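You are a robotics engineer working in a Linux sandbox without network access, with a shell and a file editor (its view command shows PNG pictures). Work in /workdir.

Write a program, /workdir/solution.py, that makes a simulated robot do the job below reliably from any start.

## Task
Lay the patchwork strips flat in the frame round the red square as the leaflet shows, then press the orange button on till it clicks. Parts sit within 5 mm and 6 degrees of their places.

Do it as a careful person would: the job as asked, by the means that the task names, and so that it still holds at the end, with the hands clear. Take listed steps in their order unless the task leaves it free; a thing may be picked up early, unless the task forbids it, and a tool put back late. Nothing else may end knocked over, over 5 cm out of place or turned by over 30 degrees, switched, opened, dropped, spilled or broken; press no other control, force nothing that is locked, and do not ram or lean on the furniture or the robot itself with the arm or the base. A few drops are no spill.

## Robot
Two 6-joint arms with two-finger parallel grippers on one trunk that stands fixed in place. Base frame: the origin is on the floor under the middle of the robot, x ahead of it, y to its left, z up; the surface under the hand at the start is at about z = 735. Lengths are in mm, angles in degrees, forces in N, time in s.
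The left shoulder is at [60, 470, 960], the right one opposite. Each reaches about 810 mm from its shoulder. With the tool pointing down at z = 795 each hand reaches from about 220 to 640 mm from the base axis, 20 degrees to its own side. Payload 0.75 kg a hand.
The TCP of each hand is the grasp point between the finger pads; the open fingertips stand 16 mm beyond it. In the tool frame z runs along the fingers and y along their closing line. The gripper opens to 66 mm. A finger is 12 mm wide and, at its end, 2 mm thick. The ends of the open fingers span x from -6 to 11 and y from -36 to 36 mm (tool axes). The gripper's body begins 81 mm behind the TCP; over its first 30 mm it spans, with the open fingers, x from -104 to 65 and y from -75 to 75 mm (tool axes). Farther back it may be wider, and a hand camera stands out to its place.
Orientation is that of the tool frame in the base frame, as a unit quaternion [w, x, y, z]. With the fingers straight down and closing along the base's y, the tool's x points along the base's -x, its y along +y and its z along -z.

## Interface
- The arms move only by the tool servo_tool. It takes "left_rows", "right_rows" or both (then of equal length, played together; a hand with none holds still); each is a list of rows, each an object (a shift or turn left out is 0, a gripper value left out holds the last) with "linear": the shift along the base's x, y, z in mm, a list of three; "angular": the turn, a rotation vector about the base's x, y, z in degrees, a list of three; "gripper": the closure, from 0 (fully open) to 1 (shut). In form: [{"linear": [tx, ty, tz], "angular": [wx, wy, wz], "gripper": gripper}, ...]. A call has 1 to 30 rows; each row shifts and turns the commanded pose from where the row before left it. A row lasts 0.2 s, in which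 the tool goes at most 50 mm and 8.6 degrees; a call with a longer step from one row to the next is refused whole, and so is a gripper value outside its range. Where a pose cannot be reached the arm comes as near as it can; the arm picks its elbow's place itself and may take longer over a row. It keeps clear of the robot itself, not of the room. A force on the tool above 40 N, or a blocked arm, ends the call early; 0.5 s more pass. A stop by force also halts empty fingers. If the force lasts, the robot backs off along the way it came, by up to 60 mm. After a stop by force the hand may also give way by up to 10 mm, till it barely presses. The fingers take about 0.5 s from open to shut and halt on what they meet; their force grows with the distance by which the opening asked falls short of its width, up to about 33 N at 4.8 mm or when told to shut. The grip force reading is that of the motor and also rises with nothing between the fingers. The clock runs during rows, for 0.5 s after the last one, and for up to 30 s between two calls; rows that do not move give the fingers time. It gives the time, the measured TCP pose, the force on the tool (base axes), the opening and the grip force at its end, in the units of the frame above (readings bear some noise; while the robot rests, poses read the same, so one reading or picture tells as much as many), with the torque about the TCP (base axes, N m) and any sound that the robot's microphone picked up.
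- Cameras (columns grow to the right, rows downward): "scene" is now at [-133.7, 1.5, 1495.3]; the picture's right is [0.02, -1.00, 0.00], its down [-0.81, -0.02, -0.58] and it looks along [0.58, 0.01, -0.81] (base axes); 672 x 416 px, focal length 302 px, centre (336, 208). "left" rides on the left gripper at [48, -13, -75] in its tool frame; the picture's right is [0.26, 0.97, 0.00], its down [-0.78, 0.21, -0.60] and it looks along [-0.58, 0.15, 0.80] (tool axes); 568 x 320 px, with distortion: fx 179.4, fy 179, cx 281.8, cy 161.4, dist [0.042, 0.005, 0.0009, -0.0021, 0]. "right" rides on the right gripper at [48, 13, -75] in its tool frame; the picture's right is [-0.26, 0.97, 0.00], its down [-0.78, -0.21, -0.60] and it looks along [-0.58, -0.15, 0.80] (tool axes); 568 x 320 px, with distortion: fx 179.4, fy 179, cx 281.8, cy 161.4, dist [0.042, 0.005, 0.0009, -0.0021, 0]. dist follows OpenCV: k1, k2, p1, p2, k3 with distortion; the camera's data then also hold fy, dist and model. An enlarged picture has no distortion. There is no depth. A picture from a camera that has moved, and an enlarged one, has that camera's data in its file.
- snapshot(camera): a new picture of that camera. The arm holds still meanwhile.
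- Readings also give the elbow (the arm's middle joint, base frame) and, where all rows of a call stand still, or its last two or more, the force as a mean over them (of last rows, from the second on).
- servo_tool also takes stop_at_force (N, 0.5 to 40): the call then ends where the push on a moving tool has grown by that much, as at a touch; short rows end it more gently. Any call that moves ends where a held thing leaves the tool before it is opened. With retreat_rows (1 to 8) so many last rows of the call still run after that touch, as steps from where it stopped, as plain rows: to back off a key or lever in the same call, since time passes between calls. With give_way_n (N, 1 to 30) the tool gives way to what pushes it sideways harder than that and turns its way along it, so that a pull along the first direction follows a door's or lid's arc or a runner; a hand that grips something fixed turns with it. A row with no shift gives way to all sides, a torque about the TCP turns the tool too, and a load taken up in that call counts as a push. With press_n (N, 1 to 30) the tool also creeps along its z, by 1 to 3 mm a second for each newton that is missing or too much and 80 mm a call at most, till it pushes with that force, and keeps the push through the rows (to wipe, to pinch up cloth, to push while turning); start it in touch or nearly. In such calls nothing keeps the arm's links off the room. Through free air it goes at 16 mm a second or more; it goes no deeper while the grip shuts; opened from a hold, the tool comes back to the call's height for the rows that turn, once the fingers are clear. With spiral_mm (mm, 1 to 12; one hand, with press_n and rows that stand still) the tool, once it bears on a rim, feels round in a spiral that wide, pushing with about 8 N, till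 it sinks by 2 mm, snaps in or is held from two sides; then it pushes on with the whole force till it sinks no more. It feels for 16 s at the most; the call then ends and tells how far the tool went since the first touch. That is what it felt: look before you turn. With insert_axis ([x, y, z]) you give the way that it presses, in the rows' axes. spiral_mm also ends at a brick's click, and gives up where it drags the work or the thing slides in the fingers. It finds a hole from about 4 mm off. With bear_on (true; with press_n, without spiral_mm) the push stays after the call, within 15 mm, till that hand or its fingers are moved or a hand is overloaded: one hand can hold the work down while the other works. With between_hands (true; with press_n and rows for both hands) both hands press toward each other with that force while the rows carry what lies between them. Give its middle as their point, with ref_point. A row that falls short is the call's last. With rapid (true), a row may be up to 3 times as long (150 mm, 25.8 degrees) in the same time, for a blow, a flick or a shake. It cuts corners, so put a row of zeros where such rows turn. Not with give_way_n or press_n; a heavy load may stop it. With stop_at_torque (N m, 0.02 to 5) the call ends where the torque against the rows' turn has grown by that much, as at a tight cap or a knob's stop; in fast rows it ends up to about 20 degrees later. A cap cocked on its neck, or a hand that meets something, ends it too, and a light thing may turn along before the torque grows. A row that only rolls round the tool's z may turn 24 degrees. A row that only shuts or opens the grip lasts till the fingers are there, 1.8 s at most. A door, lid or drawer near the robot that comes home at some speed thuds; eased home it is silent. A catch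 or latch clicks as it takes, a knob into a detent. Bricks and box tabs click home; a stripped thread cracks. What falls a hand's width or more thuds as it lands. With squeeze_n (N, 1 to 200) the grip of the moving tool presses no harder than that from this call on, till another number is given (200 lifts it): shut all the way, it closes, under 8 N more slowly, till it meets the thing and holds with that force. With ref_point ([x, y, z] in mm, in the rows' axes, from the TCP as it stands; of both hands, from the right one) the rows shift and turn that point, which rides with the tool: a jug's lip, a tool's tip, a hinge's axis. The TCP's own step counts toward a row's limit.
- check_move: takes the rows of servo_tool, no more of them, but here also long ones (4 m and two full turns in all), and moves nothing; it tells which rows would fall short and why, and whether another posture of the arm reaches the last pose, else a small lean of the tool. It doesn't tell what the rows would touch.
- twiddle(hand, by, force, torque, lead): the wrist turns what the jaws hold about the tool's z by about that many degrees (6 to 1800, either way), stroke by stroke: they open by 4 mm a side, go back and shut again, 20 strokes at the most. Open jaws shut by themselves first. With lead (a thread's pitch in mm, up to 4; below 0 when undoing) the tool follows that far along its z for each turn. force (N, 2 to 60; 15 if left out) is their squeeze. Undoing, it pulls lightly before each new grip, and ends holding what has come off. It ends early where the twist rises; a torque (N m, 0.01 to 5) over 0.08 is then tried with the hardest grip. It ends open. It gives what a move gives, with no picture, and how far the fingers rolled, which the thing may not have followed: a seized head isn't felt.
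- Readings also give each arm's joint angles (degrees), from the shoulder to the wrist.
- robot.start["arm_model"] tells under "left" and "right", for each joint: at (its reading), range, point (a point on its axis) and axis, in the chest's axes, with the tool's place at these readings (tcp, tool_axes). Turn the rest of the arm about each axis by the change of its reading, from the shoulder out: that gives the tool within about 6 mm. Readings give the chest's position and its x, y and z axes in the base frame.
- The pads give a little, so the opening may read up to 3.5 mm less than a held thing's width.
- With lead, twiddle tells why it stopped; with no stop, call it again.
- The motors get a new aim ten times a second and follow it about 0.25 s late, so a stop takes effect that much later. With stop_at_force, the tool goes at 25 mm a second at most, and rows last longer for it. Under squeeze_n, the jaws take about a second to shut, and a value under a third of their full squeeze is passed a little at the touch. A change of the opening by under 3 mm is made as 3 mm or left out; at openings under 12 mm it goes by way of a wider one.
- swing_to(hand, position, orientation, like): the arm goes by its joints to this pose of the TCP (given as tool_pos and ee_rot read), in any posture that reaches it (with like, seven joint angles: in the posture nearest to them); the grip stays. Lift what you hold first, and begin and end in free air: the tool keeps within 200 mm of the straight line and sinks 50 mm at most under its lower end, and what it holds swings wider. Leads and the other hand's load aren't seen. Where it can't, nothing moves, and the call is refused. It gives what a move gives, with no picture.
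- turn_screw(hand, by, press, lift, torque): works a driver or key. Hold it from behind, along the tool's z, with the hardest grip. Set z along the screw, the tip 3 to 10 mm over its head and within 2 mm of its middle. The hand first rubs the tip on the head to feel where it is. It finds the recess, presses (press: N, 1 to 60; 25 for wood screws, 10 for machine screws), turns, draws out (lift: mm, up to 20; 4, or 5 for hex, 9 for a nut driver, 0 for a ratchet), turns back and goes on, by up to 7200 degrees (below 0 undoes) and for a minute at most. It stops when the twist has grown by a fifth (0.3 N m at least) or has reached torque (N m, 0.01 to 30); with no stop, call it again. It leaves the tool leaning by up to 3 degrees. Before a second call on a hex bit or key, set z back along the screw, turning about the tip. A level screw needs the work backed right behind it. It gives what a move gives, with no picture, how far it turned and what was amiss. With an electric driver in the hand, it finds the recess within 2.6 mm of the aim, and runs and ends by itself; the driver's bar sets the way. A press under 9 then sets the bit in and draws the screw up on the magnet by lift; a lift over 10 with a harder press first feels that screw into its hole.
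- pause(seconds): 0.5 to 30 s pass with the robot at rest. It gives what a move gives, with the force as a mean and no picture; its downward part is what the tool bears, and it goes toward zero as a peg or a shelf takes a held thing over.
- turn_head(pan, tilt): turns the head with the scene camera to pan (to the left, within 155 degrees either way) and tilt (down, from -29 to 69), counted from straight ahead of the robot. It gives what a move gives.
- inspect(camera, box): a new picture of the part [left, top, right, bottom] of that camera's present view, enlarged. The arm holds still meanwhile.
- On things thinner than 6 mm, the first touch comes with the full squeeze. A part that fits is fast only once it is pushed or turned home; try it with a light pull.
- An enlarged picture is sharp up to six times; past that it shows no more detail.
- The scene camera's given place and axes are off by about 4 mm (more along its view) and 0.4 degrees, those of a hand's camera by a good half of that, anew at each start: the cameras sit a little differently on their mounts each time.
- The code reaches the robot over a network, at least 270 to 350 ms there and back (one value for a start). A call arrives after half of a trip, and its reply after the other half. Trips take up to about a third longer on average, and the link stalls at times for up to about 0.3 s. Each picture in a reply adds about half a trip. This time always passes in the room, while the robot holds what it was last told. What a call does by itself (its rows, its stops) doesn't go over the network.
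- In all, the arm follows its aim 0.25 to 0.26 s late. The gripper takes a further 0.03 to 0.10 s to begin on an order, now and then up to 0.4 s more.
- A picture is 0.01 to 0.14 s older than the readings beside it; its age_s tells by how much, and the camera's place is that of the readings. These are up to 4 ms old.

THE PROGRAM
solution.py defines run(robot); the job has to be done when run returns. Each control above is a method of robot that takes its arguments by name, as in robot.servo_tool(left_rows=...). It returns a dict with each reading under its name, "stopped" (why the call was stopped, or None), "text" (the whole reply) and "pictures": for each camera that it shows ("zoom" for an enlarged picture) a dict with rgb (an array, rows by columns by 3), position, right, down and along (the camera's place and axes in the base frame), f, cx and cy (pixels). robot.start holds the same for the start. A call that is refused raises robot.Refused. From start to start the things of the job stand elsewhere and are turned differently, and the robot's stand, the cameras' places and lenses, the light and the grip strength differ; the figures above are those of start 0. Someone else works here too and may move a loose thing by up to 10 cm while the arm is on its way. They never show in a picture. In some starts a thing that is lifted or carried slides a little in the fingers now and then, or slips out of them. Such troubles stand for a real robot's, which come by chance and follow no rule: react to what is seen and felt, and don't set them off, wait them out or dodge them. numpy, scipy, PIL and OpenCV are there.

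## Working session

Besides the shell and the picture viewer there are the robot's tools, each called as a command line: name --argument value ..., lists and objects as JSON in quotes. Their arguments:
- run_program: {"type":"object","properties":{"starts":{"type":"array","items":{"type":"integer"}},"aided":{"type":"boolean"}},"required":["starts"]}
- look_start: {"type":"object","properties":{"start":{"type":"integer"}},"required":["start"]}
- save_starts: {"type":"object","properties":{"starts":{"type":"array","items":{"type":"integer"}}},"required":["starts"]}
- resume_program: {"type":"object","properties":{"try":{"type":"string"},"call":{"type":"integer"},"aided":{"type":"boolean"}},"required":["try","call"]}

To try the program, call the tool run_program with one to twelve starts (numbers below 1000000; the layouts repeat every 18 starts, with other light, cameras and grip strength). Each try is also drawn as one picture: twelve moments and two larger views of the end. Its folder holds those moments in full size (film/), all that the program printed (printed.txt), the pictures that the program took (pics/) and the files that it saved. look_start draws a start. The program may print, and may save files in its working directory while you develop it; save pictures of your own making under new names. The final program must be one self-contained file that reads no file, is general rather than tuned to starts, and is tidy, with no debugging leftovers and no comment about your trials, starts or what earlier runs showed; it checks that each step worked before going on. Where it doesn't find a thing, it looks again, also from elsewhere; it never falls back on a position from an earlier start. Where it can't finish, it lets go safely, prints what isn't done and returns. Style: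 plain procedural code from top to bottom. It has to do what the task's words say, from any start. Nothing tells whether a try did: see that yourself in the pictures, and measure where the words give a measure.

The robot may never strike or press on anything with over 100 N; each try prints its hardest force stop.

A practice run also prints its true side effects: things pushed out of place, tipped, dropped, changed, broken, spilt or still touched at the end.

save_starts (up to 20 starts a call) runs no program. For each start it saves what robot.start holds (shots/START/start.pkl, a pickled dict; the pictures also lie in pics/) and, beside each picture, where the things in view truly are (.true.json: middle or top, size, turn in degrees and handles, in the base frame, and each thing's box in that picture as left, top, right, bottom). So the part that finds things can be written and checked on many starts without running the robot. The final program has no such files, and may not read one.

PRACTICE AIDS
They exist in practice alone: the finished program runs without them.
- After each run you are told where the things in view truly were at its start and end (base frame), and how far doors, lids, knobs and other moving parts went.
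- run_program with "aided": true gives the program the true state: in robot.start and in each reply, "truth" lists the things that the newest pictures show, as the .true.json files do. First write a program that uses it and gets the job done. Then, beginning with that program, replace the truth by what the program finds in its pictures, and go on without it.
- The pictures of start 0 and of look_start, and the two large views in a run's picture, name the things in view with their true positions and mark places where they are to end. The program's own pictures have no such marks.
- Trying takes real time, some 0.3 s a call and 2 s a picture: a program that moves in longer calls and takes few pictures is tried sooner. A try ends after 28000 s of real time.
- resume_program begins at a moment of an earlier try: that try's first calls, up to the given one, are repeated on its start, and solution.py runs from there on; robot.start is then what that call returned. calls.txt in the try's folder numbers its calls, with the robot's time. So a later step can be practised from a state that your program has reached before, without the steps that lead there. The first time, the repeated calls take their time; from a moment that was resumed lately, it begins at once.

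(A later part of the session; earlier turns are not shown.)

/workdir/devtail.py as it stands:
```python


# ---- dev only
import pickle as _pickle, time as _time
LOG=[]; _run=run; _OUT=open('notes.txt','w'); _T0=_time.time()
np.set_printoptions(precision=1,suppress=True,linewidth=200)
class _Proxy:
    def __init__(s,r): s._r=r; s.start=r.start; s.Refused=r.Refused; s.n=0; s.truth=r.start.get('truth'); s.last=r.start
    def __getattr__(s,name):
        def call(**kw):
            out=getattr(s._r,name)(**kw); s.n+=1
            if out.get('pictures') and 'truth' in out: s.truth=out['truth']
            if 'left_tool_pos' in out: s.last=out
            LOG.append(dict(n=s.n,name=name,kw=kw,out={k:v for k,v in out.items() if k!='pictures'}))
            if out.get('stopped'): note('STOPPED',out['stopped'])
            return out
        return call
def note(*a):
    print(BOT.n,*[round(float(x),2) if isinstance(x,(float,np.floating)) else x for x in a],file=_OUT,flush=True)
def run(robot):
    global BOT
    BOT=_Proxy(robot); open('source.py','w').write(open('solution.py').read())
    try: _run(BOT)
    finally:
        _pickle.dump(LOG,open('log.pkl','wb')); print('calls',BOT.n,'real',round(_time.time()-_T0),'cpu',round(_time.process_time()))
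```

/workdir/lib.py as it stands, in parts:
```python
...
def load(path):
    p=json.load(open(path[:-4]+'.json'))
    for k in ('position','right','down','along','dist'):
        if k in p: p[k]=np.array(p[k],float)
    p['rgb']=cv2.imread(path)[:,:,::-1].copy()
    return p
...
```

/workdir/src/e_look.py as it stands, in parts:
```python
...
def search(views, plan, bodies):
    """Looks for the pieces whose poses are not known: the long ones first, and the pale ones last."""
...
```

```bash
cd /workdir && cat src/g_hands.py
```

```text
# ---------------------------------------------------------------- handling the pieces

CARRY_Z = MAT_Z + PIN_TOP + 15    # the underside of what is carried


def lowest_point(arm, tool):
    """The height of the fingers' ends, or of the underside of what they hold."""
    points = corners_of(arm["held"], arm["grip"]) if arm["held"] else finger_points(arm["opening"], [0])
    return apply(tool, points)[..., 2].min()


def raised(arm, tool, least=0.0):
    """The tool pose lifted to where it can travel, and by least at any rate."""
    return shift(z=max(CARRY_Z - lowest_point(arm, tool), least)) @ tool


def holds_something(arm):
    return arm["held"] is not None and arm["opening"] > 8


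def reach_for(job, piece, plan):
    """Brings the open fingers down round a piece, looking twice on the way whether it lies as planned."""
    arm, bodies = plan["arm"], job["bodies"]
    to_lay, planned = plan["base"] is bodies["frame"], resting(piece)
    travel(job, arm, raised(arm, planned @ plan["take"], 35), opening_for(piece) + 14)
    for doubt in (2.0, 0.7):
        look_at_lying(job, arm, piece, doubt)
        turned = np.linalg.norm(twist_between(planned, resting(piece))[3:])
        if turned > 15 or quarter_roll(bodies, piece) != plan["roll"] or to_lay and not piece["sure"]:
            raise Setback(f"the {piece['name']} lies otherwise than it seemed")
        if doubt > 1:
            go_straight(arm, shift(z=19) @ resting(piece) @ plan["take"], within=3, opening=opening_for(piece))
    # Beside the mat's edge the fingers may have to stop short.
    tools = np.array([shift(z=lift) @ resting(piece) @ plan["take"] for lift in np.arange(0, 8, 0.5)])
    fingers = np.concatenate([finger_points(opening, [0, 0.1, 0.2]) for opening in (arm["opening"], WIDTH)])
    room = clearance(points_at(tools, fingers.reshape(-1, 3)), [bodies["mat"]]).min(1)
    piece["handled"] = True
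    go_straight(arm, tools[np.argmax(room > 0.7)], step=5, within=1.5 if to_lay or piece["turns"] > 2 else 2.5)


def take_up(job, piece, plan):
    arm, bodies = plan["arm"], job["bodies"]
    reach_for(job, piece, plan)
    set_fingers(arm, 0)

    # The fingers centre the piece and square it up; only its place and pitch between them stay as they were.
    spin = turn(z=yaw_of(plan["take"] @ turn(z=90)) - 90)
    grip = inverse(true_pose(arm)) @ resting(piece) @ spin
    along = unit(grip[:3, 0] * [1, 0, 1])
    grip[:3] = np.c_[along, Y, np.cross(along, Y), grip[:3, 3] * [1, 0, 1]]
    arm.update(held=piece, grip=grip @ inverse(spin) @ turn(x=plan["roll"]))
    arm["refuge"] = piece["pose"] if plan["base"] is bodies["frame"] else plan["base"]["pose"] @ plan["end"]
    note("  shut", arm["opening"], "depth", corners_of(piece, piece["pose"])[:, 2].max() - apply(true_pose(arm), finger_points(20, [0]))[..., 2].min())  # dev
    piece.update(sure=False, laid=False)
    go_straight(arm, raised(arm, true_pose(arm), 20), step=9)
    if not holds_something(arm):
        raise Setback(f"the {piece['name']} is not in the fingers")


def tool_for(arm, plan, offset):
    """The tool pose that brings the held piece to its end, shifted by offset."""
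    return shift(*offset) @ plan["base"]["pose"] @ plan["end"] @ inverse(arm["grip"])


def carry(job, plan, offset):
    arm = plan["arm"]
    travel(job, arm, raised(arm, tool_for(arm, plan, offset), 20))
    if not holds_something(arm):
        raise Setback(f"the {arm['held']['name']} slipped out")
    look_at_held(job, arm, 2.0)


def release(arm, gap=10.0):
    piece = arm["held"]
    piece["pose"] = true_pose(arm) @ arm["grip"]
    arm["held"] = None
    set_fingers(arm, arm["opening"] + gap)


def set_aside(job, piece, plan):
    """Sets the held piece down on a free spot; a strip that lay on its side is let go so that it falls flat."""
    arm = plan["arm"]
    carry(job, plan, 0 * Z)
    go_straight(arm, tool_for(arm, plan, 10 * Z))
    go_straight(arm, tool_for(arm, plan, 1.5 * Z), step=4, free=False)
    release(arm)
    if plan["roll"]:
        back = -unit(true_pose(arm)[:3, 2] * [1, 1, 0])
        go_straight(arm, shift(*20 * back + Z) @ true_pose(arm), step=5, free=False)


def lay_strip(job, piece, plan):
    """Lowers the held strip a little outside its place, slides it up against the others and lets it go."""
    arm = plan["arm"]
    carry(job, plan, 6 * place_of(job["bodies"], piece)[:3, 1])
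    along, outward = place_of(job["bodies"], piece)[:3, :2].T
    # An end that is to lie against the frame's wall is kept a little away from it.
    ease = (piece["ring"] == len(RINGS)) * inverse(piece["place"])[0, 3] / 10 * along
    go_straight(arm, tool_for(arm, plan, ease + 6 * outward + (THICK + 4) * Z), within=2.5)
    look_at_held(job, arm, 0.7)
    fingers = apply(tool_for(arm, plan, 0 * Z), finger_points(WIDTH, [0]))[..., 2].min()
    height = np.clip(MAT_Z + FLOOR + THICK + 2 - fingers, WALL - FLOOR + 1 if piece["ring"] == len(RINGS) else 6, 11)
    go_straight(arm, tool_for(arm, plan, ease + 6 * outward + height * Z), step=4, within=1.7)
    dev_step(job, arm, piece, "low %.1f" % height)  # dev
    go_straight(arm, tool_for(arm, plan, ease - 3.5 * outward + height * Z), step=2, free=False)
    dev_step(job, arm, piece, "snug")  # dev
    stopped_at = np.clip(twist_between(tool_for(arm, plan, 0 * Z), true_pose(arm))[:3] @ outward, -1.5, 0.5)
    go_straight(arm, tool_for(arm, plan, ease + stopped_at * outward + (height - 1) * Z), within=1.7, free=False)
    dev_step(job, arm, piece, "easy")  # dev
    release(arm, 6)
    dev_step(job, arm, piece, "free")  # dev
    piece["pose"] = place_of(job["bodies"], piece)


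def height_left(arm, plan):
    return (true_pose(arm) - tool_for(arm, plan, 0 * Z))[2, 3]


def find_pin(job, piece, plan):
    """Lowers the held square or button till the pin is in its hole; misses are followed by tries round about."""
    arm, is_square = plan["arm"], piece["ring"] == 0
    clear = PIN_TOP - piece["place"][2, 3] + piece["size"][2] / 2
    for attempt in range(8):
        spot = apply(turn(z=137 * attempt), 1.3 * np.sqrt(attempt) * X)
        go_straight(arm, tool_for(arm, plan, spot + (clear + 6) * Z), step=5, within=3)
        look_at_held(job, arm, 0.7)
        line_up(arm, tool_for(arm, plan, spot + (clear - 2) * Z))
        dev_step(job, arm, piece, "over")  # dev
        bear_down(arm, 13)
        dev_step(job, arm, piece, "on")  # dev
        if is_square:
            go_straight(arm, shift(z=-10) @ true_pose(arm), step=2, free=False)
        if arm["clicks"] or height_left(arm, plan) < clear - (7 if is_square else 3):
            return
        go_straight(arm, shift(z=7) @ true_pose(arm), step=3, free=False)
    raise Setback(f"the {piece['name']} does not go onto the pin")


def press_till_click(arm, button):
    for force in (14, 19, 24, 29):
        if not arm["clicks"]:
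            bear_down(arm, force)
            note("PRESS", force, arm["clicks"], arm["read"][:3, 3])  # dev
    button["clicked"] = arm["clicks"] > 0


def fit_on_pin(job, piece, plan):
    arm = plan["arm"]
    carry(job, plan, 0 * Z)
    arm["clicks"] = 0
    find_pin(job, piece, plan)
    if piece["ring"] == 0:
        go_straight(arm, shift(z=-height_left(arm, plan)) @ true_pose(arm), step=2, free=False)
    else:
        press_till_click(arm, piece)
    dev_step(job, arm, piece, "home")  # dev
    release(arm)
    piece["pose"] = place_of(job["bodies"], piece)


def withdraw(job, arm):
    """Puts down what the hand still holds, and takes the arm out of the scene camera's way."""
    if holds_something(arm):
        back = arm["refuge"] @ inverse(arm["grip"])
        go_straight(arm, raised(arm, true_pose(arm), 5), step=10)
        travel(job, arm, raised(arm, back, 20))
        go_straight(arm, shift(z=2) @ back, step=5, free=False)
        release(arm)
    elif arm["held"]:
        arm["held"]["pose"], arm["held"] = None, None
    if np.linalg.norm(twist_between(arm["read"], parking_pose(arm))[:3]) > 50:
        go_straight(arm, raised(arm, true_pose(arm), 15), step=10, within=9)
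        travel(job, arm, parking_pose(arm))


def look_after(job, arm, piece):
    """Lifts the hand off a piece in the frame, and looks how it and its neighbours have come to lie."""
    bodies = job["bodies"]
    go_straight(arm, raised(arm, true_pose(arm), 15), step=8)
    set_fingers(arm, 55)
    piece.update(sure=False, laid=False)
    fit = look_at_lying(job, arm, piece, 0.7)
    check_laid(bodies, fit["views"], but=piece)
    piece["laid"] = piece["sure"] and near_place(bodies, piece) and misfit(bodies, piece).max() < 3.5
    note("AFTER", piece["name"], piece["laid"], misfit(bodies, piece), fit["support"])  # dev


def move_piece(job, piece, frame_pose, keep_clear):
    plan = plan_move(job, piece, frame_pose, keep_clear)
    take_up(job, piece, plan)
    if plan["base"] is job["bodies"]["mat"]:
        set_aside(job, piece, plan)
        return
    if piece["turns"] == 2:
        lay_strip(job, piece, plan)
    else:
        fit_on_pin(job, piece, plan)
    look_after(job, plan["arm"], piece)


def stances_at_edge(opening, depth):
    """Tool poses with the fingers' ends so deep against an edge that runs along y, to push it along x."""
    stances = []
    for yaw in range(0, 360, 180 if opening else 45):
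        for lean in range(-36, 43, 6):
            pose = turn(z=yaw) @ turn(y=-lean) @ DOWN
            fingers = apply(pose, finger_points(opening, np.linspace(0, 0.4, 15))).reshape(-1, 3)
            lowest = fingers[:, 2].min()
            front = fingers[fingers[:, 2] < lowest + max(depth - 1.5, 0.3), 0].max()
            stances.append(shift(-front, 0, -depth - lowest) @ pose)
    return np.array(stances)


def stand_by(job, edge, opening, depth, first, last):
    """Brings the handier arm's fingers to an edge in the frame's axes, for a stroke between two offsets from it.

    Returns the arm and its pose at the end of the stroke.
    """
    bodies, frame = job["bodies"], job["bodies"]["frame"]
    strokes = edge @ np.array([shift(*first), shift(*last)]) @ stances_at_edge(opening, depth)[:, None]
    leans = np.degrees(np.arccos(-strokes[:, 0, 2, 2].clip(-1, 1)))
    costs = np.array([pose_cost(arm, frame["pose"] @ strokes, opening, [bodies["mat"], bodies["leaflet"]]).max(1)
                      for arm in job["arms"]]) + 0.5 * (leans / 25) ** 2
    if np.isinf(costs.min()):
        raise Setback("out of reach")
    a, k = np.unravel_index(costs.argmin(), costs.shape)
    arm, (start, end) = job["arms"][a], strokes[k]
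    note("STAND", arm["name"], as_numbers(frame["pose"] @ end), costs.min())  # dev
    travel(job, arm, raised(arm, frame["pose"] @ start, 20), opening)
    locate_hand(job, arm, 2.0)
    go_straight(arm, shift(z=14) @ frame["pose"] @ start, within=2.5)
    locate_hand(job, arm, 0.7)
    go_straight(arm, frame["pose"] @ start, step=5, within=1.7)
    return arm, frame["pose"] @ end


def slide_frame(job, distance):
    """Draws the frame nearer, or pushes it away, by its near wall with two spread fingers."""
    frame = job["bodies"]["frame"]
    edge, depth = (shift(-OUTER, 0, WALL), 9) if distance > 0 else (shift(-INNER, 0, WALL) @ turn(z=180), 6.5)
    note("SLIDE", distance)  # dev
    arm, end = stand_by(job, edge, WIDEST, depth, -5 * X, abs(distance) * X)
    error = error_near(arm, arm["read"])
    # The drag holds the fingers back, and on a pull it would lift them over the wall; their aim allows for that.
    against = shift(4, 0, 0) if distance > 0 else shift(-4, 0, -6)
    follow(arm, [against @ pose for pose in line(arm["read"], moved(end, -error), 5)], free=False)
    note("      slid", twist_between(moved(end, -error), arm["read"]), arm["force"])  # dev
    arm["sightings"].append((arm["read"], error))
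    go_straight(arm, shift(*-4 * np.sign(distance) * frame["pose"][:3, 0] + 2 * Z) @ true_pose(arm), step=2)
    move_frame(job, frame["pose"] @ shift(distance))


def push_home(job, piece):
    """Pushes a strip that sticks out of its place by its side or its end, or presses down what stands proud."""
    bodies, (length, width, thick) = job["bodies"], piece["size"]
    out = misfit(bodies, piece)
    side = np.argmax(np.r_[out[:3], np.minimum(out[3], 2.5)])
    note("PUSH", piece["name"], side, out)  # dev
    if side == 3:
        tipped = (inverse(place_of(bodies, piece)) @ piece["pose"])[0, 2]
        edge = piece["place"] @ shift(np.clip(-15 * tipped, -0.3, 0.3) * length, 0, thick / 2)
        arm, end = stand_by(job, edge, 0, 0, (out[3] + 5) * Z, -7 * Z)
    else:
        edge = piece["place"] @ turn(z=(-90, 180, 0)[side]) @ shift(-(length if side else width) / 2, 0, thick / 2)
        opening = 0 if side else min(length - 20, WIDEST)
        arm, end = stand_by(job, edge, opening, 9 if piece["ring"] < 3 else 5, -(out[side] + 6) * X,
                            (0.7 if side else 3.5) * X)
    start = true_pose(arm)
    dev_step(job, arm, piece, "ready")  # dev
    go_straight(arm, end, step=2, free=False)
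    dev_step(job, arm, piece, "pushed")  # dev
    go_straight(arm, start, step=4, free=False)
    piece["pose"] = place_of(bodies, piece)
    look_after(job, arm, piece)


def press_home(job, button):
    """Presses with shut fingers on the button that sits on the pin but has not clicked."""
    arm, end = stand_by(job, button["place"] @ shift(z=button["size"][2] / 2), 0, 0, 11 * Z, 2 * Z)
    line_up(arm, end)
    arm["clicks"] = 0
    press_till_click(arm, button)
    look_after(job, arm, button)
```

```bash
cd /workdir && cat src/h_task.py; cat build.py ed.py show.sh rng.sh
```

```text
# ---------------------------------------------------------------- the job

MOST_TRIES = 12        # for any one piece, and for the frame


def in_place(bodies, piece):
    return piece["laid"] and near_place(bodies, piece) and misfit(bodies, piece).max() < 5


def try_once_more(body):
    body["tries"] += 1
    return body["tries"] <= MOST_TRIES


def next_step(job):
    """Does what the table, as last seen, calls for; false when the job is done or cannot be done."""
    bodies, frame, button = job["bodies"], job["bodies"]["frame"], job["bodies"]["orange button"]
    todo = [piece for piece in pieces(bodies) if not in_place(bodies, piece)]
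    begun = any(near_place(bodies, piece) for piece in pieces(bodies))
    goal = frame_goal(bodies)
    draw = (inverse(goal) @ frame["pose"])[0, 3]
    if begun or draw < 20:
        goal, draw = frame["pose"], 0
    space = lane(frame["pose"], goal)
    in_way = [piece for piece in todo[0 if draw else 1:] if piece["pose"] is not None and not near_place(bodies, piece)
              and clearance(corners_of(piece, piece["pose"]), [space]).min() < (6 if draw else -8)]
    askew = [piece for piece in todo if near_place(bodies, piece) and piece["turns"] == 2]
    back = (inverse(frame["pose"]) @ job.get("frame's place", frame["pose"]))[0, 3]
    body = (in_way or [frame] * bool(draw) or askew[::-1] or todo or [frame if button["clicked"] else button])[0]
    if not try_once_more(body):
        return False
    if in_way:
        move_piece(job, body, goal, [space])
    elif draw:
        job.setdefault("frame's place", frame["pose"])
        slide_frame(job, -draw)
    elif askew and body["tries"] % 5:
        push_home(job, body)
    elif todo and body["pose"] is None:
        body["tries"] += 3
        search_from_above(job, body)
    elif todo:
        move_piece(job, body, goal, [])
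    elif not button["clicked"]:
        press_home(job, button)
    elif back > 15:
        slide_frame(job, back)
    else:
        return False
    return True


def run(robot):
    arms = [make_arm(robot, "left", 1), make_arm(robot, "right", -1)]
    job = {"robot": robot, "bodies": make_bodies(), "arms": arms}
    bodies = job["bodies"]
    DEV["job"] = job  # dev
    busy, setbacks = True, 0
    while busy and setbacks < 15:
        try:
            if bodies["leaflet"]["pose"] is None:
                for arm in arms:
                    follow(arm, line(arm["read"], parking_pose(arm), 40))
                first_look(job)
            for arm in arms:
                withdraw(job, arm)
            look_round(job)
            for arm in arms:
                if not arm["sightings"]:
                    calibrate(job, arm)
                    withdraw(job, arm)
            busy, setbacks = next_step(job), 0
        except (Setback, robot.Refused) as setback:
            print("Looking again:", setback)
            note("SETBACK", setback)  # dev
            setbacks += 1

    left = [piece["name"] for piece in pieces(bodies) if not in_place(bodies, piece)]
    if left:
        print("Not done. Not in place:", ", ".join(left))
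    elif not bodies["orange button"]["clicked"]:
        print("Not done: the button has not clicked.")
    else:
        print("Done: the strips lie in the frame and the button has clicked on.")
import sys,glob,re
files=sorted(glob.glob('src/[a-z]_*.py'))
s='\n'.join(open(f).read() for f in files)
if 'final' in sys.argv: s=''.join(l for l in s.splitlines(True) if not l.rstrip().endswith('# dev'))
else:
    for a in sys.argv[1:]: s+='\n'+open(a).read()
    s+=open('devhead.py').read()+open('devtail.py').read()
open('solution.py','w').write(s); compile(s,'solution.py','exec'); print(len(s.splitlines()),'lines')
def sub(f,old,new):
    s=open(f).read(); assert s.count(old)==1,(f,s.count(old),old); open(f,'w').write(s.replace(old,new))
def func(f,name,new):
    import re
    s=open(f).read(); m=re.search(r'^def %s\(.*?(?=^\S|\Z)'%name,s[0:].replace('\ndef %s('%name,'\ndef %s('%name),re.S|re.M) if 0 else None
    i=s.index('def %s('%name); m=re.search(r'\n\n\n(?=\S)|\n\n(?=# ---)',s[i:]); j=i+m.start() if m else len(s.rstrip('\n'))
    new=new.strip('\n')
    open(f,'w').write(s[:i]+new+s[j:] if new else s[:i].rstrip('\n')+s[j:])
#!/bin/bash
# key lines of a run
grep -E "${2:-PLAN|SETBACK|AFTER|PUSH|PRESS|SHORT|SLIDE|weak|STOPPED}" $1/notes.txt | cut -c1-${3:-190}
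#!/bin/bash
awk -v a=$2 -v b=$3 '$1>=a && $1<=b' $1/notes.txt | grep -v "ROUND\| frame \[" | tr -s ' ' | cut -c1-${4:-170}
```

```bash
cd /workdir && cat devhead.py devtail.py; ls runs | tail -20; cat lays.py; cat t24.py | head -60
```

```text
# ---- dev helpers
def dev_truth(body):
    for t in BOT.truth or []:
        w=t['name'].split()[0]
        if (body['name']=='frame' and w=='patchwork') or ('size' in body and w==body['colour'] and (w in('red','orange') or abs(max(t['size'])-body['size'][0])<3)): return t
DEV={'off':np.zeros(3)}
def dev_err(body,pose):
    t=dev_truth(body)
    if t is None: return ''
    per=360/body.get('turns',4)
    return 'ERR %s yaw %.1f tilt %.0f/%s'%(pose[:3,3]-t['centre']-DEV['off'],(yaw_of(pose)-t['yaw']+per/2)%per-per/2,np.degrees(np.arccos(min(1,pose[2,2]))),t['tilt'])
def dev_draw(view,bodies,k=1.5):
    im=cv2.resize((255*(view['rgb']/255)**.7).astype(np.uint8),None,fx=k,fy=k,interpolation=cv2.INTER_CUBIC)
    eye=view['pose'][:3,3]
    for b in bodies:
        if b['name']=='leaflet': continue
        m,h,n,_=outline(eye,b)
        ok=~hidden(eye,m,[o for o in bodies if o is not b]+[c for c in view['covers'] if c['name']!=b['name']],2.5)
        A=(project(view,m-h*.4)+.5)*k-.5; B=(project(view,m+h*.4)+.5)*k-.5
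        for a,c in zip(A[ok],B[ok]):
            if abs(a).max()<4000 and abs(c).max()<4000: cv2.line(im,tuple((a*16).astype(int)),tuple((c*16).astype(int)),(255,0,255) if b.get('mark') else (0,255,255),1,cv2.LINE_AA,4)
    return im[:,:,::-1]
def dev_look(job,arm,piece,tool,near,far,fits,best,n):
    T=best['trusts']; f=lambda l:'%.2f/%d'%(support(l),sum(map(len,l)))
    note('    look',twist_between(tool,best['tool']),'marks',f(T[:n-1]),'fing',f(T[n-1:n]),*(['piece',f(T[-2:-1]),f(T[-1:]),'g',best['guess'],[round(float(x['support']),2) for x in fits],twist_between(piece['pose'] if not arm['held'] else best['tool']@arm['grip'],best['pose']),dev_err(piece,best['pose'])] if piece else []))
    ch=best['tool']@inverse(tool); B=located(job['bodies'],but=piece)+([dict(piece,pose=best['pose'],mark=1)] if piece else [])+[fingertips(arm,best['tool'])]
    cv=lambda v:[dict(c,pose=ch@c['pose']) for c in v['covers']]
    cv2.imwrite('look%04d.jpg'%BOT.n,np.hstack([dev_draw(dict(near,pose=ch@near['pose'],covers=cv(near)),B,1.3),dev_draw(dict(far,covers=cv(far)),B,1)[:416]]) if far['rgb'].shape[0]>=416 else np.hstack([dev_draw(dict(near,pose=ch@near['pose'],covers=cv(near)),B,1.3)[:far['rgb'].shape[0]],dev_draw(dict(far,covers=cv(far)),B,1)]))
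def dev_round(job,close):
    B=job['bodies']; t=dev_truth(B['frame']); out=[]
    if t: DEV['off']=np.r_[B['frame']['pose'][:2,3]-t['centre'][:2],0]
    for p in pieces(B):
        if near_place(B,p):
            d=(inverse(B['frame']['pose'])@p['pose'])[:3,3]-p['place'][:3,3]; per=360/p['turns']
            y=(yaw_of(p['pose'])-yaw_of(place_of(B,p))+per/2)%per-per/2; q=dev_truth(p)
            out.append('%s%d(%.1f %.1f %.1fd%s)'%(p['colour'][:2],p['size'][0],d[0],d[1],y,'' if p['sure'] else ' UP'))
            if q and t:
                e=apply(turn(z=-yaw_of(B['frame']['pose'])),np.array(q['centre'])-[*t['centre'][:2],MAT_Z])-p['place'][:3,3]
                if np.abs(e-d).max()>1.4: out[-1]+='!%s'%e
    note('ROUND frame',B['frame']['pose'][:2,3],yaw_of(B['frame']['pose']),' '.join(out))
    cv2.imwrite('round%04d.jpg'%BOT.n,dev_draw(close,located(B)))

def dev_step(job,arm,piece,label):
    B=job['bodies']; P=place_of(B,piece); keep=BOT.truth; BOT.truth=BOT.last.get('truth'); q,t=dev_truth(piece),dev_truth(B['frame']); BOT.truth=keep
    out=[]
    if arm['held']: out+=['think',(inverse(P)@true_pose(arm)@arm['grip'])[:3,3]]
    if q and t:
        per=360/piece['turns']; F=shift(*t['centre'][:2],MAT_Z)@turn(z=yaw_of(B['frame']['pose']))
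        out+=['true',apply(inverse(F@piece['place']),q['centre']),'yaw %.1f tilt %s'%((q['yaw']-yaw_of(P)+per/2)%per-per/2,q['tilt'])]
    note('   >',label,*out,'F',arm['force'])
def dev_case(job,arm,piece,doubt,near,far,guesses):
    q=dev_truth(piece) if piece else None
    c=dict(n=BOT.n,doubt=doubt,piece=piece and piece['name'],poses={k:(b['pose'],b['sure']) for k,b in job['bodies'].items()},tool=true_pose(arm),opening=arm['opening'],held=bool(arm['held']),
      near={k:v for k,v in near.items() if k!='rgb'},far={k:v for k,v in far.items() if k!='rgb'},guesses=guesses(piece) if piece else None,truth=q,off=DEV['off'],grip=arm.get('grip'))
    _pickle.dump(c,open('cases.pkl','ab'))


# ---- dev only
import pickle as _pickle, time as _time
LOG=[]; _run=run; _OUT=open('notes.txt','w'); _T0=_time.time()
np.set_printoptions(precision=1,suppress=True,linewidth=200)
class _Proxy:
    def __init__(s,r): s._r=r; s.start=r.start; s.Refused=r.Refused; s.n=0; s.truth=r.start.get('truth'); s.last=r.start
    def __getattr__(s,name):
        def call(**kw):
            out=getattr(s._r,name)(**kw); s.n+=1
            if out.get('pictures') and 'truth' in out: s.truth=out['truth']
            if 'left_tool_pos' in out: s.last=out
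            LOG.append(dict(n=s.n,name=name,kw=kw,out={k:v for k,v in out.items() if k!='pictures'}))
            if out.get('stopped'): note('STOPPED',out['stopped'])
            return out
        return call
def note(*a):
    print(BOT.n,*[round(float(x),2) if isinstance(x,(float,np.floating)) else x for x in a],file=_OUT,flush=True)
def run(robot):
    global BOT
    BOT=_Proxy(robot); open('source.py','w').write(open('solution.py').read())
    try: _run(BOT)
    finally:
        _pickle.dump(LOG,open('log.pkl','wb')); print('calls',BOT.n,'real',round(_time.time()-_T0),'cpu',round(_time.process_time()))
020_start23
020_start5
021_start0
021_start7
022_start15
022_start7
023_start15
023_start25
023_start33
023_start7
024_start1
024_start10
024_start11
024_start2
024_start3
024_start4
024_start5
024_start6
024_start8
024_start9
import sys,re
tot=bad=0
for run in sys.argv[1:]:
    blk=[]
    for l in open(run+'/notes.txt'):
        l=re.sub(' +',' ',l.rstrip())
        if ' PLAN ' in l or ' PUSH ' in l: blk=[]
        blk.append(l)
        if ' AFTER ' in l and ' PLAN ' in blk[0] and 'strip' in l:
            tot+=1
            if 'False' in l:
                bad+=1; print(run[5:],re.sub(r' mm strip| frame cost \S+ direct| slant.*','',blk[0]))
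                for b in blk:
                    if ' > ' in b or 'AFTER' in b or 'shut' in b: print('   ',re.sub(r' F \[.*','',b))
print(bad,'of',tot)
from rounds import *
rng=np.random.default_rng(1); D=[]
for run in sys.argv[2:]:
    R=list(rounds(run))
    for r in R[6::3]:
        B=r['B']; close=r['close']()
        if fit_body([close],B['frame'],located(B),flat_spread(1,.3))['support']<.6: continue
        for p in pieces(B):
            if p['name'] in r['true']: p['pose']=p['pose']@shift(*r['true'][p['name']][0][:2])
        for p in pieces(B):
            if p['name'] not in r['true'] or r['true'][p['name']][1]>3 or p['turns']!=2: continue
            t=p['pose']; others=located(B,but=p); row=[run[9:],r['n'],p['name']]
            for d in (0,rng.choice([-1,1])*rng.uniform(4,14)):
                g=dict(p,pose=t@shift(d)); f=fit_body([close],g,others,own_spread(t,[6,1.5,0],[0,0,0.3+50/p['size'][0]]))
                row+=[d,*(inverse(t)@f['pose'])[:2,3],f['support'],tint_error([close],p,f['pose'],others)]
            D.append(row)
pickle.dump(D,open(sys.argv[1],'wb'))
```

View /workdir/start0/pics/000_scene.png

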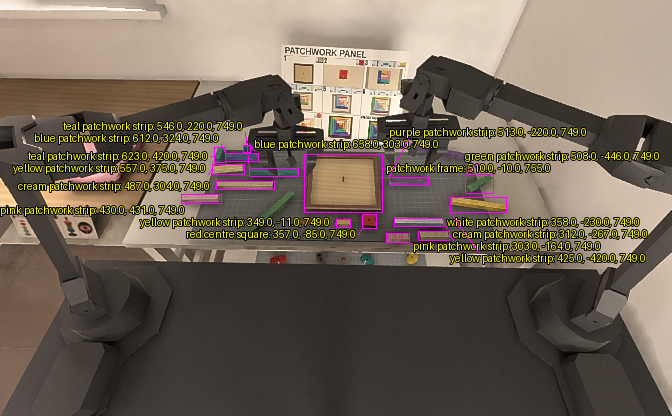

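```bash
cd /workdir && python3 lays.py runs/024_* | cut -c1-150
```

```text
024_start1 679 PLAN green 200 left -0.03 grip [4.6 0. 7. ]
    687 shut 18.6 depth 7.15
    695 > low 10.0 think [ 0.3 7.1 11. ]
    696 > snug think [ 0.7 -0.9 9.2]
    697 > easy think [ 0.8 -0.7 8.1]
    698 > free
    702 AFTER green 200 mm strip False [-0.3 0.3 0.1 7. ] 0.93
024_start10 124 PLAN yellow 40 left 0.29 grip [15.5 0. 21. ]
    132 shut 18.5 depth 8.1
    140 > low 10.0 think [0.2 6.5 8.4] true [0.3 7. 8. ] yaw 0.1 tilt 1
    141 > snug think [-2.9 -0.4 7.6] true [-1.6 1. 7. ] yaw 0.1 tilt 1
    144 > easy think [-0.3 -0.6 8.4] true [0.4 1. 8. ] yaw -0.9 tilt 1
    145 > free true [-2.7 7. 0. ] yaw 15.1 tilt 0
    149 AFTER yellow 40 mm strip False [ 8.7 -1.8 4.2 0. ] 0.65
024_start10 225 PLAN teal 60 left 0.05 grip [ -6.1 180. 14. ]
    234 shut 18.5 depth 7.12
    245 > low 8.1 think [0.3 5.5 9.8] true [ 1.3 5.8 10. ] yaw -0.8 tilt 0
    246 > snug think [-1.5 -0.1 6.3] true [-0.6 -0.2 7. ] yaw -0.8 tilt 1
    250 > easy think [-0.4 -0.3 6.6] true [0.4 0.8 7. ] yaw 0.2 tilt 0
    251 > free true [-0.7 3.8 0. ] yaw 4.2 tilt 0
    255 AFTER teal 60 mm strip False [ 6.2 -0.8 1.7 -0. ] 0.82
024_start10 542 PLAN pink 120 left 0.8 grip [-20.8 180. 28. ]
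    550 shut 18.5 depth 7.07
    562 > low 8.9 think [-0.7 4.8 7.6] true [-0.4 5. 10. ] yaw -0.9 tilt 8
    563 > snug think [-0.7 -1.3 8.4] true [ 0.7 -2. 11. ] yaw 0.1 tilt 9
    564 > easy think [-1.2 -0.8 7.9] true [-0.3 -2. 10. ] yaw -0.9 tilt 9
    565 > free true [-0.3 0. 9. ] yaw 0.1 tilt 9
    569 AFTER pink 120 mm strip False [ 1.2 0.3 0.6 15.8] 0.87
024_start10 952 PLAN green 200 left -0.03 grip [ -4.6 180. 7. ]
    960 shut 18.5 depth 7.5
    968 > low 10.0 think [-0.7 7.2 11. ]
    969 > snug think [-0.4 -1.1 9.8]
    970 > easy think [-0.1 -0.4 8.5]
    971 > free
    975 AFTER green 200 mm strip False [ 1.1 -1.1 1.4 7.8] 0.89
024_start11 690 PLAN green 200 left 0.65 grip [20.8 0. 28. ]
    698 shut 18.5 depth 6.1
    707 > low 10.0 think [ 0.4 6.7 10.2]
    708 > snug think [ 2.7 0.2 11.3]
    710 > easy think [1.1 0.5 9.6]
    711 > free
    715 AFTER green 200 mm strip False [ 0.9 1. -0.7 4.5] 0.91
024_start2 403 PLAN yellow 100 right 0.91 grip [-20.8 180. 28. ]
    415 shut 18.4 depth 7.71
    428 > low 9.8 think [ 0.6 5.5 11.2] true [-0.1 5. 13. ] yaw 0.1 tilt 6
    429 > snug think [1.7 1.7 8.9] true [ 0.9 1. 11. ] yaw -0.9 tilt 9
    430 > easy think [1.2 0.9 8.1] true [-0.1 1. 11. ] yaw -0.9 tilt 9
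    431 > free true [-1.1 9. 3. ] yaw 0.1 tilt 73
    435 AFTER yellow 100 mm strip False [ 8.9 -2.2 2.5 4.7] 0.85
024_start2 525 PLAN yellow 100 right -0.03 grip [4.6 0. 7. ]
    533 shut 14.8 depth 6.92
    542 > low 8.9 think [-0.5 5.2 8.9] true [ 0. 3. 11.] yaw -0.0 tilt 91
    543 > snug think [-0.9 -0.8 8.2] true [ 0. -2. 10.] yaw -0.0 tilt 90
    546 > easy think [-0.9 -1. 7.7] true [ 0. -3. 9.] yaw -0.0 tilt 90
    547 > free true [ 0. -2. 2.] yaw 1.0 tilt 90
    551 AFTER yellow 100 mm strip False [-3.5 -0.7 0.9 2.9] 0.85
024_start2 686 PLAN purple 120 right 0.02 grip [ 6.1 0. 14. ]
    694 shut 18.4 depth 7.75
    706 > low 9.3 think [ 0.1 6.4 12.6] true [ 1. 7. 14.] yaw -1.0 tilt 2
    707 > snug think [-2.1 0.7 12.6] true [-1. 1. 14.] yaw 0.0 tilt 2
    709 > easy think [-1.3 1. 7.9] true [-1. 2. 10.] yaw -1.0 tilt 8
    710 > free true [-0. 2. 9.] yaw -1.0 tilt 9
    714 AFTER purple 120 mm strip False [ 3.8 0.3 -0.2 0. ] 0.62
024_start6 194 PLAN blue 80 left 0.57 grip [ 8.8 0. 28. ]
    205 shut 18.4 depth 7.26
    215 > low 8.6 think [-0.8 7.1 7.1] true [0.2 6. 8. ] yaw 0.3 tilt 0
    216 > snug think [2.1 0.2 7. ] true [3.3 1.1 8. ] yaw 0.3 tilt 1
    221 > easy think [0.7 0.9 4.7] true [2.3 1.1 6. ] yaw 0.3 tilt 0
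    222 > free true [1.3 3. 0. ] yaw 0.3 tilt 0
    226 AFTER blue 80 mm strip False [ 3.9 1.1 -1. 0. ] 0.86
024_start6 409 PLAN pink 120 left 1.28 grip [32.8 0. 28. ]
    417 shut 18.4 depth 6.39
    428 > low 9.0 think [-0.3 4.8 7.7] true [-0.5 5. 8. ] yaw 0.2 tilt 1
    429 > snug think [ 0.3 -2.4 9.1] true [-0.4 -2. 10. ] yaw 0.2 tilt 1
    430 > easy think [ 0.1 -2.3 7.8] true [-0.4 -2. 9. ] yaw 1.2 tilt 0
    431 > free true [-1.5 2. 0. ] yaw 3.2 tilt 0
    435 AFTER pink 120 mm strip False [ 3.9 -0.2 0.8 0. ] 0.85
024_start9 192 PLAN pink 60 right 0.02 grip [4.6 0. 7. ]
    201 shut 18.5 depth 5.87
    209 > low 8.2 think [0.3 6.6 8.8] true [0.5 6.9 9. ] yaw -0.3 tilt 1
    210 > snug think [-1.3 -0.2 6.9] true [-0.4 -0.1 7. ] yaw -0.3 tilt 0
    213 > easy think [-0.6 -0.7 5.5] true [-0.4 0.9 6. ] yaw -0.3 tilt 1
    214 > free true [-1.4 2.9 0. ] yaw 2.7 tilt 0
    218 AFTER pink 60 mm strip False [3.8 0.2 0.3 0. ] 0.93
12 of 125
```

```bash
cd /workdir && cat > t25.py <<'E'
import sys,re,numpy as np
for run in sys.argv[1:]:
    L=[l.split() for l in open(run+'/notes.txt')]
    last=None; R=[]; S=[]
    for i,l in enumerate(L):
        if l[1]=='frame':
            s=float(l[-1]); 
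            nxt=next(x[1] for x in L[i+1:] if x[1] in('look','ROUND','SETBACK'))
            if nxt=='ROUND': last=s; S.append(s)
            else: R.append(s/last)
    print(run,np.percentile(S,[0,5,50,100]).round(2),np.sort(R)[:8].round(2),np.median(R).round(2),len(R))
E
python3 t25.py runs/024_*; cat rounds.py
```

```text
runs/024_start1 [0.62 0.63 0.67 0.84] [0.97 0.99 0.99 1.   1.   1.01 1.01 1.01] 1.08 61
runs/024_start10 [0.47 0.62 0.72 0.86] [0.2  0.96 0.97 0.97 0.97 0.97 0.97 0.98] 1.03 101
runs/024_start11 [0.78 0.8  0.86 0.89] [0.91 0.94 0.96 0.96 0.97 0.97 0.99 0.99] 1.03 67
runs/024_start2 [0.38 0.64 0.7  0.74] [0.51 0.9  0.94 0.95 0.95 0.96 0.96 0.96] 1.0 83
runs/024_start3 [0.66 0.67 0.71 0.9 ] [0.92 0.94 0.94 0.95 0.95 0.95 0.96 0.96] 1.03 66
runs/024_start4 [0.47 0.48 0.49 0.74] [0.59 0.61 0.62 0.62 0.62 0.64 0.64 0.65] 0.96 103
runs/024_start5 [0.52 0.66 0.77 0.8 ] [0.88 0.89 0.91 0.93 0.93 0.94 0.94 0.95] 1.03 85
runs/024_start6 [0.7  0.7  0.76 0.9 ] [0.9  0.9  0.91 0.91 0.92 0.92 0.95 0.96] 1.01 64
runs/024_start8 [0.19 0.66 0.73 0.74] [0.39 0.9  0.9  0.9  0.92 0.92 0.93 0.93] 0.95 21
runs/024_start9 [0.26 0.69 0.72 0.73] [0.93 0.93 0.95 0.95 0.96 0.96 0.96 0.96] 0.99 57
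from cases import *
def rounds(run):
    """recorded look_rounds: views, close view, bodies (frame as noted, laid pieces at their places), truth offsets"""
    c=next(cases(run)); P={e['n']:(e,p) for e,p in run_pics(run)}
    for l in open(run+'/notes.txt'):
        m=re.match(r'(\d+) ROUND frame \[(.*?)\] (\S+)(.*)',l)
        if not m: continue
        n=int(m[1]); B=make_bodies()
        for k in('mat','leaflet'): B[k].update(pose=c['poses'][k][0],sure=k=='mat')
        B['frame'].update(pose=shift(*map(float,m[2].split()),MAT_Z)@turn(z=float(m[3])),sure=True)
        view=lambda k:dict(as_view(load(P[k][1])),pose=c['far']['pose'],grey=c['far']['grey'])
        k=n-1
        while P[k][0]['kw']['box'][2]-P[k][0]['kw']['box'][0]<200: k-=1
        T=P[n][0]['out'].get('truth') or []; fr=[t for t in T if t['name'].startswith('patchwork')]; true={}
        for p in pieces(B):
            if ' %s%d('%(p['colour'][:2],p['size'][0]) in m[4]:
                p.update(pose=place_of(B,p),sure=True,laid=True)
                for t in T:
                    if fr and t['name'].split()[0]==p['colour'] and abs(max(t['size'])-p['size'][0])<3:
                        F=shift(*fr[0]['centre'][:2],MAT_Z)@turn(z=float(m[3])); true[p['name']]=(apply(inverse(F@p['place']),t['centre']),t['tilt'])
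        yield dict(n=n,B=B,views=lambda k=k:[view(k-1),view(k)],close=lambda n=n:view(n),true=true,frame=fr[0] if fr else None)
```

```bash
cd /workdir && cat > t26.py <<'E'
import sys,re,pickle,numpy as np
np.set_printoptions(precision=1,suppress=True,linewidth=200)
D=[]
for run in sys.argv[1:]:
    log={e['n']:e for e in pickle.load(open(run+'/log.pkl','rb'))}
    seq=[]
    for l in open(run+'/notes.txt'):
        w=l.split()
        if w[1]=='miss': seq.append((int(w[0]),np.array(re.search(r'\[(.*)\]',l)[1].split(),float))); continue
        if seq and (w[1]=='shut' or w[1:3]==['>','low']):
            n,m=seq[-1]; e=log[n]; a=list(e['kw'])[0].split('_')[0]; q=e['out'][a+'_joint angles']
            D.append((run[9:],n,w[1],len(seq),np.linalg.norm(m),m[:3],np.array(q)))
        seq=[]
for d in sorted(D,key=lambda d:-d[4])[:16]: print(*d[:4],round(d[4],1),d[5],d[6])
Q=np.array([d[6] for d in D]); N=np.array([d[3] for d in D]); M=np.array([d[4] for d in D])
for j,bins in ((1,[-90,0,20,30,40,50,55,60,65,80]),(3,[0,15,25,35,45,55,70,100,180]),(5,[0,40,60,80,100,110,130])):
    for a,b in zip(bins,bins[1:]):
        k=(Q[:,j]>=a)&(Q[:,j]<b)
        if k.any(): print(j,a,b,k.sum(),N[k].mean().round(2),M[k].mean().round(2),M[k].max().round(1))
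E
python3 t26.py runs/024_*; ./rng.sh runs/024_start2 696 714
```

```text
start2 511 shut 5 5.4 [2.3 1.4 4.6] [ 50.7  41.7   0.   89.3 -43.6  33.8 -93.6]
start10 646 shut 5 4.7 [2.2 1.3 3.8] [ 41.2  58.3   0.   54.4  23.7  50.2 114.6]
start10 910 shut 5 3.5 [2.9 0.3 1.9] [ 17.4  53.8   0.   60.7   3.6  62.3 102. ]
start11 243 shut 4 3.3 [ 1.4 -0.6  2.8] [ 27.5  64.7   0.   49.3  39.1  34.  -69.6]
start2 706 > 5 3.2 [-0.   0.4  3.2] [  56.6   54.4    0.    57.   -14.2   58.9 -114.8]
start11 648 shut 1 2.5 [-0.6 -0.1  2.4] [ 5.4 59.4  0.  53.6  1.6 40.1 -0.5]
start3 71 shut 1 2.4 [-1.6  1.  -1.5] [ 50.8  37.5   0.   95.3  -3.2  52.  -27.1]
start3 463 shut 1 2.4 [-0.1 -0.1  2.4] [38.  48.2  0.  72.6  4.9 63.5 26.4]
start11 597 shut 1 2.3 [-2.1 -0.4  0.9] [12.8 51.5  0.  67.5  1.  62.3  6.2]
start5 405 > 4 2.3 [-1.  -1.5 -1.4] [  58.7   54.2    0.    57.7  -16.5   58.1 -115.9]
start5 239 > 3 2.3 [-0.9 -0.3  2. ] [  60.6   56.1    0.    54.9  -20.6   60.4 -106.5]
start5 338 shut 1 2.2 [ 1.  -0.5 -1.8] [ -5.8  22.2   0.  129.6  -7.7  31.3   7. ]
start9 322 shut 1 2.2 [-0.   0.4  2.1] [ 20.5  62.9   0.   47.   16.9  48.8 102.4]
start9 434 shut 1 2.2 [-1.2  0.6 -1.7] [  1.5  53.    0.   64.1  -0.1  65.  -22.3]
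start10 287 shut 1 2.2 [ 0.5 -0.2  2.1] [  29.4   56.9    0.    59.7  -22.3   40.3 -122. ]
start8 482 shut 1 2.2 [ 1.6 -0.3 -1.4] [ 13.4  26.7   0.  117.5   7.4  43.6  26.1]
1 0 20 9 1.11 1.04 1.6
1 20 30 62 1.31 1.16 2.2
1 30 40 70 1.31 1.09 2.4
1 40 50 81 1.54 1.17 5.4
1 50 55 66 1.71 1.38 3.5
1 55 60 52 2.15 1.39 4.7
1 60 65 29 1.9 1.36 3.3
1 65 80 7 2.29 1.03 1.7
3 25 35 3 2.67 1.07 1.5
3 35 45 13 1.85 1.35 2.1
3 45 55 53 2.11 1.37 4.7
3 55 70 99 1.77 1.36 3.5
3 70 100 107 1.48 1.14 5.4
3 100 180 101 1.26 1.12 2.2
5 0 40 67 1.43 1.19 5.4
5 40 60 198 1.64 1.21 4.7
5 60 80 109 1.65 1.29 3.5
5 80 100 2 2.0 1.07 1.1
698 look [ 0.4 -1.3 -0.5 -0.4 -0.3 -0.1] marks 0.66/131 fing 0.00/0 piece 0.86/19 0.00/0 g 0 [0.86, 0.89] [-0.3 0.1 -0.1 -0.1 0.1 0.1] ERR [-1.9 -0.1 -0.8] yaw 0.1 tilt 2
699 miss [ 0.2 -1.4 0.1 -0.5 0.4 -0.1] -1.7
701 look [ 0.5 -0.4 0.2 -0.2 -0. -0.1] marks 0.67/120 fing 0.00/0 piece 0.89/19 0.00/0 g 0 [0.89, 0.95] [ 0.3 0. -0.3 -0.1 -0.3 -0.1] ERR [-1.7 -0.3 -1.2] yaw 0.8 tilt 1/
702 miss [ 2.1 0.3 5. 0.4 -0.4 0.1] 1.3
703 miss [ 1.9 1.1 4.7 0.5 -0.5 0.1] 2.4
704 miss [ 1.5 0.6 4.4 0.3 -0.4 0.6] 3.5
705 miss [ 0.5 0.3 4. 0.1 -0.4 0.3] 2.8
706 miss [-0. 0.4 3.2 -0.1 -0.3 -0. ] 3.9
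706 > low 9.3 think [ 0.1 6.4 12.6] true [ 1. 7. 14.] yaw -1.0 tilt 2 F [-5.5 -9.1 3.9]
707 miss [-2.1 4. 3.2 0.4 -0.2 0.5] 5.6
707 > snug think [-2.1 0.7 12.6] true [-1. 1. 14.] yaw 0.0 tilt 2 F [1.8 4.4 5.6]
708 miss [-2. 0.5 -0.7 -0.1 0.3 0. ] 3.6
709 miss [-1.2 0.5 -0.4 0. 0.3 0. ] 2.4
709 > easy think [-1.3 1. 7.9] true [-1. 2. 10.] yaw -1.0 tilt 8 F [-2.9 -1.5 2.4]
710 > free true [-0. 2. 9.] yaw -1.0 tilt 9 F [2.1 3.1 3.1]
711 miss [ -3.1 -2. -10.9 -0.6 0.9 -0.3] -1.9
714 look [ 0.5 1.3 -0.4 -0. 0.4 0.3] marks 0.55/116 fing 0.32/8 piece 0.62/26 0.00/0 g 0 [0.62, 0.78, 0.73] [0.3 3.3 0. 0. 0. 0.6] ERR [ 0.4 0.9 -9. ] yaw 1.5 tilt 0/9
714 AFTER purple 120 mm strip False [ 3.8 0.3 -0.2 0. ] 0.62
```

```bash
cd /workdir && ./show.sh runs/024_start8 "PLAN|SETBACK|SLIDE|found" 175 | head -24; echo; ./show.sh runs/024_start9 "PLAN|SETBACK|SLIDE|SHORT" 175 | tail -32
```

```text
9   found yellow 100 mm strip [354.7 431.2 746.6] False 0.85 [1.1] ERR [ 5.7  0.2 -1.4] yaw 0.2 tilt 5/6
9   found pink 60 mm strip [ 303.  -205.4  752.9] False 0.87 [1.3] ERR [4.  1.6 3.9] yaw -0.0 tilt 1/0
9   found teal 60 mm strip [445.  414.3 752.4] False 0.77 [1.2] ERR [ 2.  -1.7  3.4] yaw -0.5 tilt 2/0
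33 PLAN red square right mat cost 3.95 direct inf grip [ -4.6 180.    7. ] slant 0 roll 0 [ 550.1 -237.8]
56   found red square [ 552.4 -237.2  749. ] True 0.81 [1.3] ERR [ 0.5 -0.5  0. ] yaw 1.3 tilt 0/0
56 PLAN pink 120 mm strip left mat cost 3.91 direct inf grip [ -4.6 180.    7. ] slant 0 roll 0 [361.1 199.7]
77   found pink 120 mm strip [362.6 199.3 749. ] True 0.91 [1.3] ERR [-1.3 -1.   0. ] yaw -0.2 tilt 0/0
77 PLAN orange button right mat cost 3.8 direct inf grip [ -4.6 180.    7. ] slant 0 roll 0 [ 430.2 -181. ]
99   found orange button [ 430.  -181.6  748. ] True 0.85 [1.2] 
99 SLIDE -103.86
102 SETBACK the frame is not where it was
108 SLIDE -31.2
123 PLAN red square right frame cost -0.12 direct -0.12 grip [ 0. 90.  7.] slant 0 roll 0 [418.6 -15. ]
157 PLAN yellow 40 mm strip left frame cost 0.15 direct 0.15 grip [ 7.5  0.  21. ] slant 0 roll 0 [447.8 -16.4]
189 PLAN pink 60 mm strip right mat cost 3.6 direct inf grip [4.6 0.  7. ] slant 0 roll 0 [ 443.4 -316.7]
209   found pink 60 mm strip [ 442.8 -317.   749. ] True 0.87 [1.3] ERR [1. 1. 0.] yaw 0.4 tilt 0/0
209 PLAN pink 60 mm strip right frame cost -0.03 direct -0.03 grip [4.6 0.  7. ] slant 0 roll 0 [427.5 -46.2]
239 PLAN teal 60 mm strip left mat cost 4.38 direct inf grip [4.6 0.  7. ] slant 0 roll 0 [463.  484.4]
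259   found teal 60 mm strip [462.2 483.8 743. ] True 0.73 [1.1] ERR [-1.6  0.8  0. ] yaw -0.8 tilt 0/0
259 PLAN teal 60 mm strip left frame cost 0.02 direct 0.02 grip [ 6.1  0.  14. ] slant 0 roll 0 [387.7 -25.6]
290 PLAN blue 80 mm strip left frame cost 0.91 direct 0.91 grip [20.8  0.  28. ] slant 0 roll 0 [418.3  14. ]
323 PLAN cream 80 mm strip right frame cost 0.05 direct 0.05 grip [ 6.1  0.  14. ] slant 0 roll 0 [467.9 -16.9]
354 PLAN yellow 100 mm strip left mat cost 4.98 direct inf grip [ -4.6 180.    7. ] slant 0 roll 0 [380.  371.5]
375   found yellow 100 mm strip [379.6 372.1 752.2] False 0.72 [1.] ERR [-3.3 -1.7  3.2] yaw 0.4 tilt 3/0

659 PLAN purple 120 mm strip right frame cost 1.58 direct 1.58 grip [-20.8 180.   28. ] slant 0 roll 0 [461.8  37.2]
669 SHORT ['arm can: row 1 (row 1: joint 6 at its end (1 is at the shoulder); short by 3.0 mm and 3.0 degrees)']
672 SHORT ['arm can: row 2 (row 2: joint 6 at its end (1 is at the shoulder); short by 9.0 mm and 1.0 degrees)']
673 SHORT ['arm can: row 2 (row 2: joint 6 at its end (1 is at the shoulder); short by 9.0 mm and 1.0 degrees)']
674 SHORT ['arm can: row 2 (row 2: joint 6 at its end (1 is at the shoulder); short by 9.0 mm and 1.0 degrees)']
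675 SHORT ['arm can: row 2 (row 2: joint 6 at its end (1 is at the shoulder); short by 9.0 mm and 1.0 degrees)']
676 SHORT ['arm can: row 2 (row 2: joint 6 at its end (1 is at the shoulder); short by 9.0 mm and 1.0 degrees)']
676 SETBACK the hand does not get where it should
685 PLAN purple 120 mm strip right frame cost 1.75 direct 1.75 grip [-25.9   0.  -21. ] slant 0 roll 0 [461.8  37.2]
719 PLAN pink 120 mm strip left frame cost 1.68 direct 1.68 grip [32.8  0.  28. ] slant 0 roll 0 [531.3 -13.6]
754 PLAN white 140 mm strip right frame cost -0.03 direct -0.03 grip [4.6 0.  7. ] slant 0 roll 0 [470.5 -82.9]
783 PLAN blue 140 mm strip left mat cost 4.66 direct inf grip [-21.9 180.   35. ] slant 0 roll 0 [505.4 158.2]
803 PLAN blue 140 mm strip left frame cost 0.02 direct 0.02 grip [ -6.1 180.   14. ] slant 0 roll 0 [391.2 -22.1]
834 PLAN teal 160 mm strip left frame cost 0.6 direct 0.6 grip [-20.8 180.   28. ] slant 0 roll 0 [462.1  57.1]
863 PLAN yellow 160 mm strip right frame cost 1.55 direct 1.55 grip [32.8  0.  28. ] slant 0 roll 0 [551.3 -13.9]
873 SHORT ['arm can: row 27 (row 27: joint 2 at its end (1 is at the shoulder); short by 12.0 mm and 3.0 degrees)']
880 SETBACK the hand does not get where it should
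890 PLAN yellow 160 mm strip right frame cost 1.56 direct 1.56 grip [32.8  0.  28. ] slant 0 roll 0 [551.3 -13.7]
908 SETBACK the hand does not get where it should
918 PLAN yellow 160 mm strip right frame cost 1.58 direct 1.58 grip [32.8  0.  28. ] slant 0 roll 0 [551.4 -13.7]
952 PLAN cream 180 mm strip left mat cost 11.39 direct inf grip [ -4.6 180.    7. ] slant 0 roll 0 [547.1 281.9]
972 PLAN cream 180 mm strip left mat cost 11.05 direct inf grip [ -4.6 180.    7. ] slant 0 roll 0 [547.1 281.9]
992 PLAN cream 180 mm strip left mat cost 11.34 direct inf grip [ -4.6 180.    7. ] slant 0 roll 0 [547.1 281.9]
1012 PLAN cream 180 mm strip left mat cost 11.34 direct inf grip [ -4.6 180.    7. ] slant 0 roll 0 [547.1 281.9]
1032 PLAN cream 180 mm strip left mat cost 11.05 direct inf grip [ -4.6 180.    7. ] slant 0 roll 0 [547.1 281.9]
1052 PLAN cream 180 mm strip left mat cost 11.35 direct inf grip [ -4.6 180.    7. ] slant 0 roll 0 [547.1 281.9]
1073 PLAN cream 180 mm strip left mat cost 11.06 direct inf grip [ -4.6 180.    7. ] slant 0 roll 0 [547.1 281.9]
1093 PLAN cream 180 mm strip left mat cost 11.35 direct inf grip [ -4.6 180.    7. ] slant 0 roll 0 [547.1 281.9]
1113 PLAN cream 180 mm strip left mat cost 11.35 direct inf grip [ -4.6 180.    7. ] slant 0 roll 0 [547.1 281.9]
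1133 PLAN cream 180 mm strip left mat cost 11.35 direct inf grip [ -4.6 180.    7. ] slant 0 roll 0 [547.1 281.9]
1153 PLAN cream 180 mm strip left mat cost 11.35 direct inf grip [ -4.6 180.    7. ] slant 0 roll 0 [547.1 281.9]
1173 PLAN cream 180 mm strip left mat cost 11.35 direct inf grip [ -4.6 180.    7. ] slant 0 roll 0 [547.1 281.9]
```

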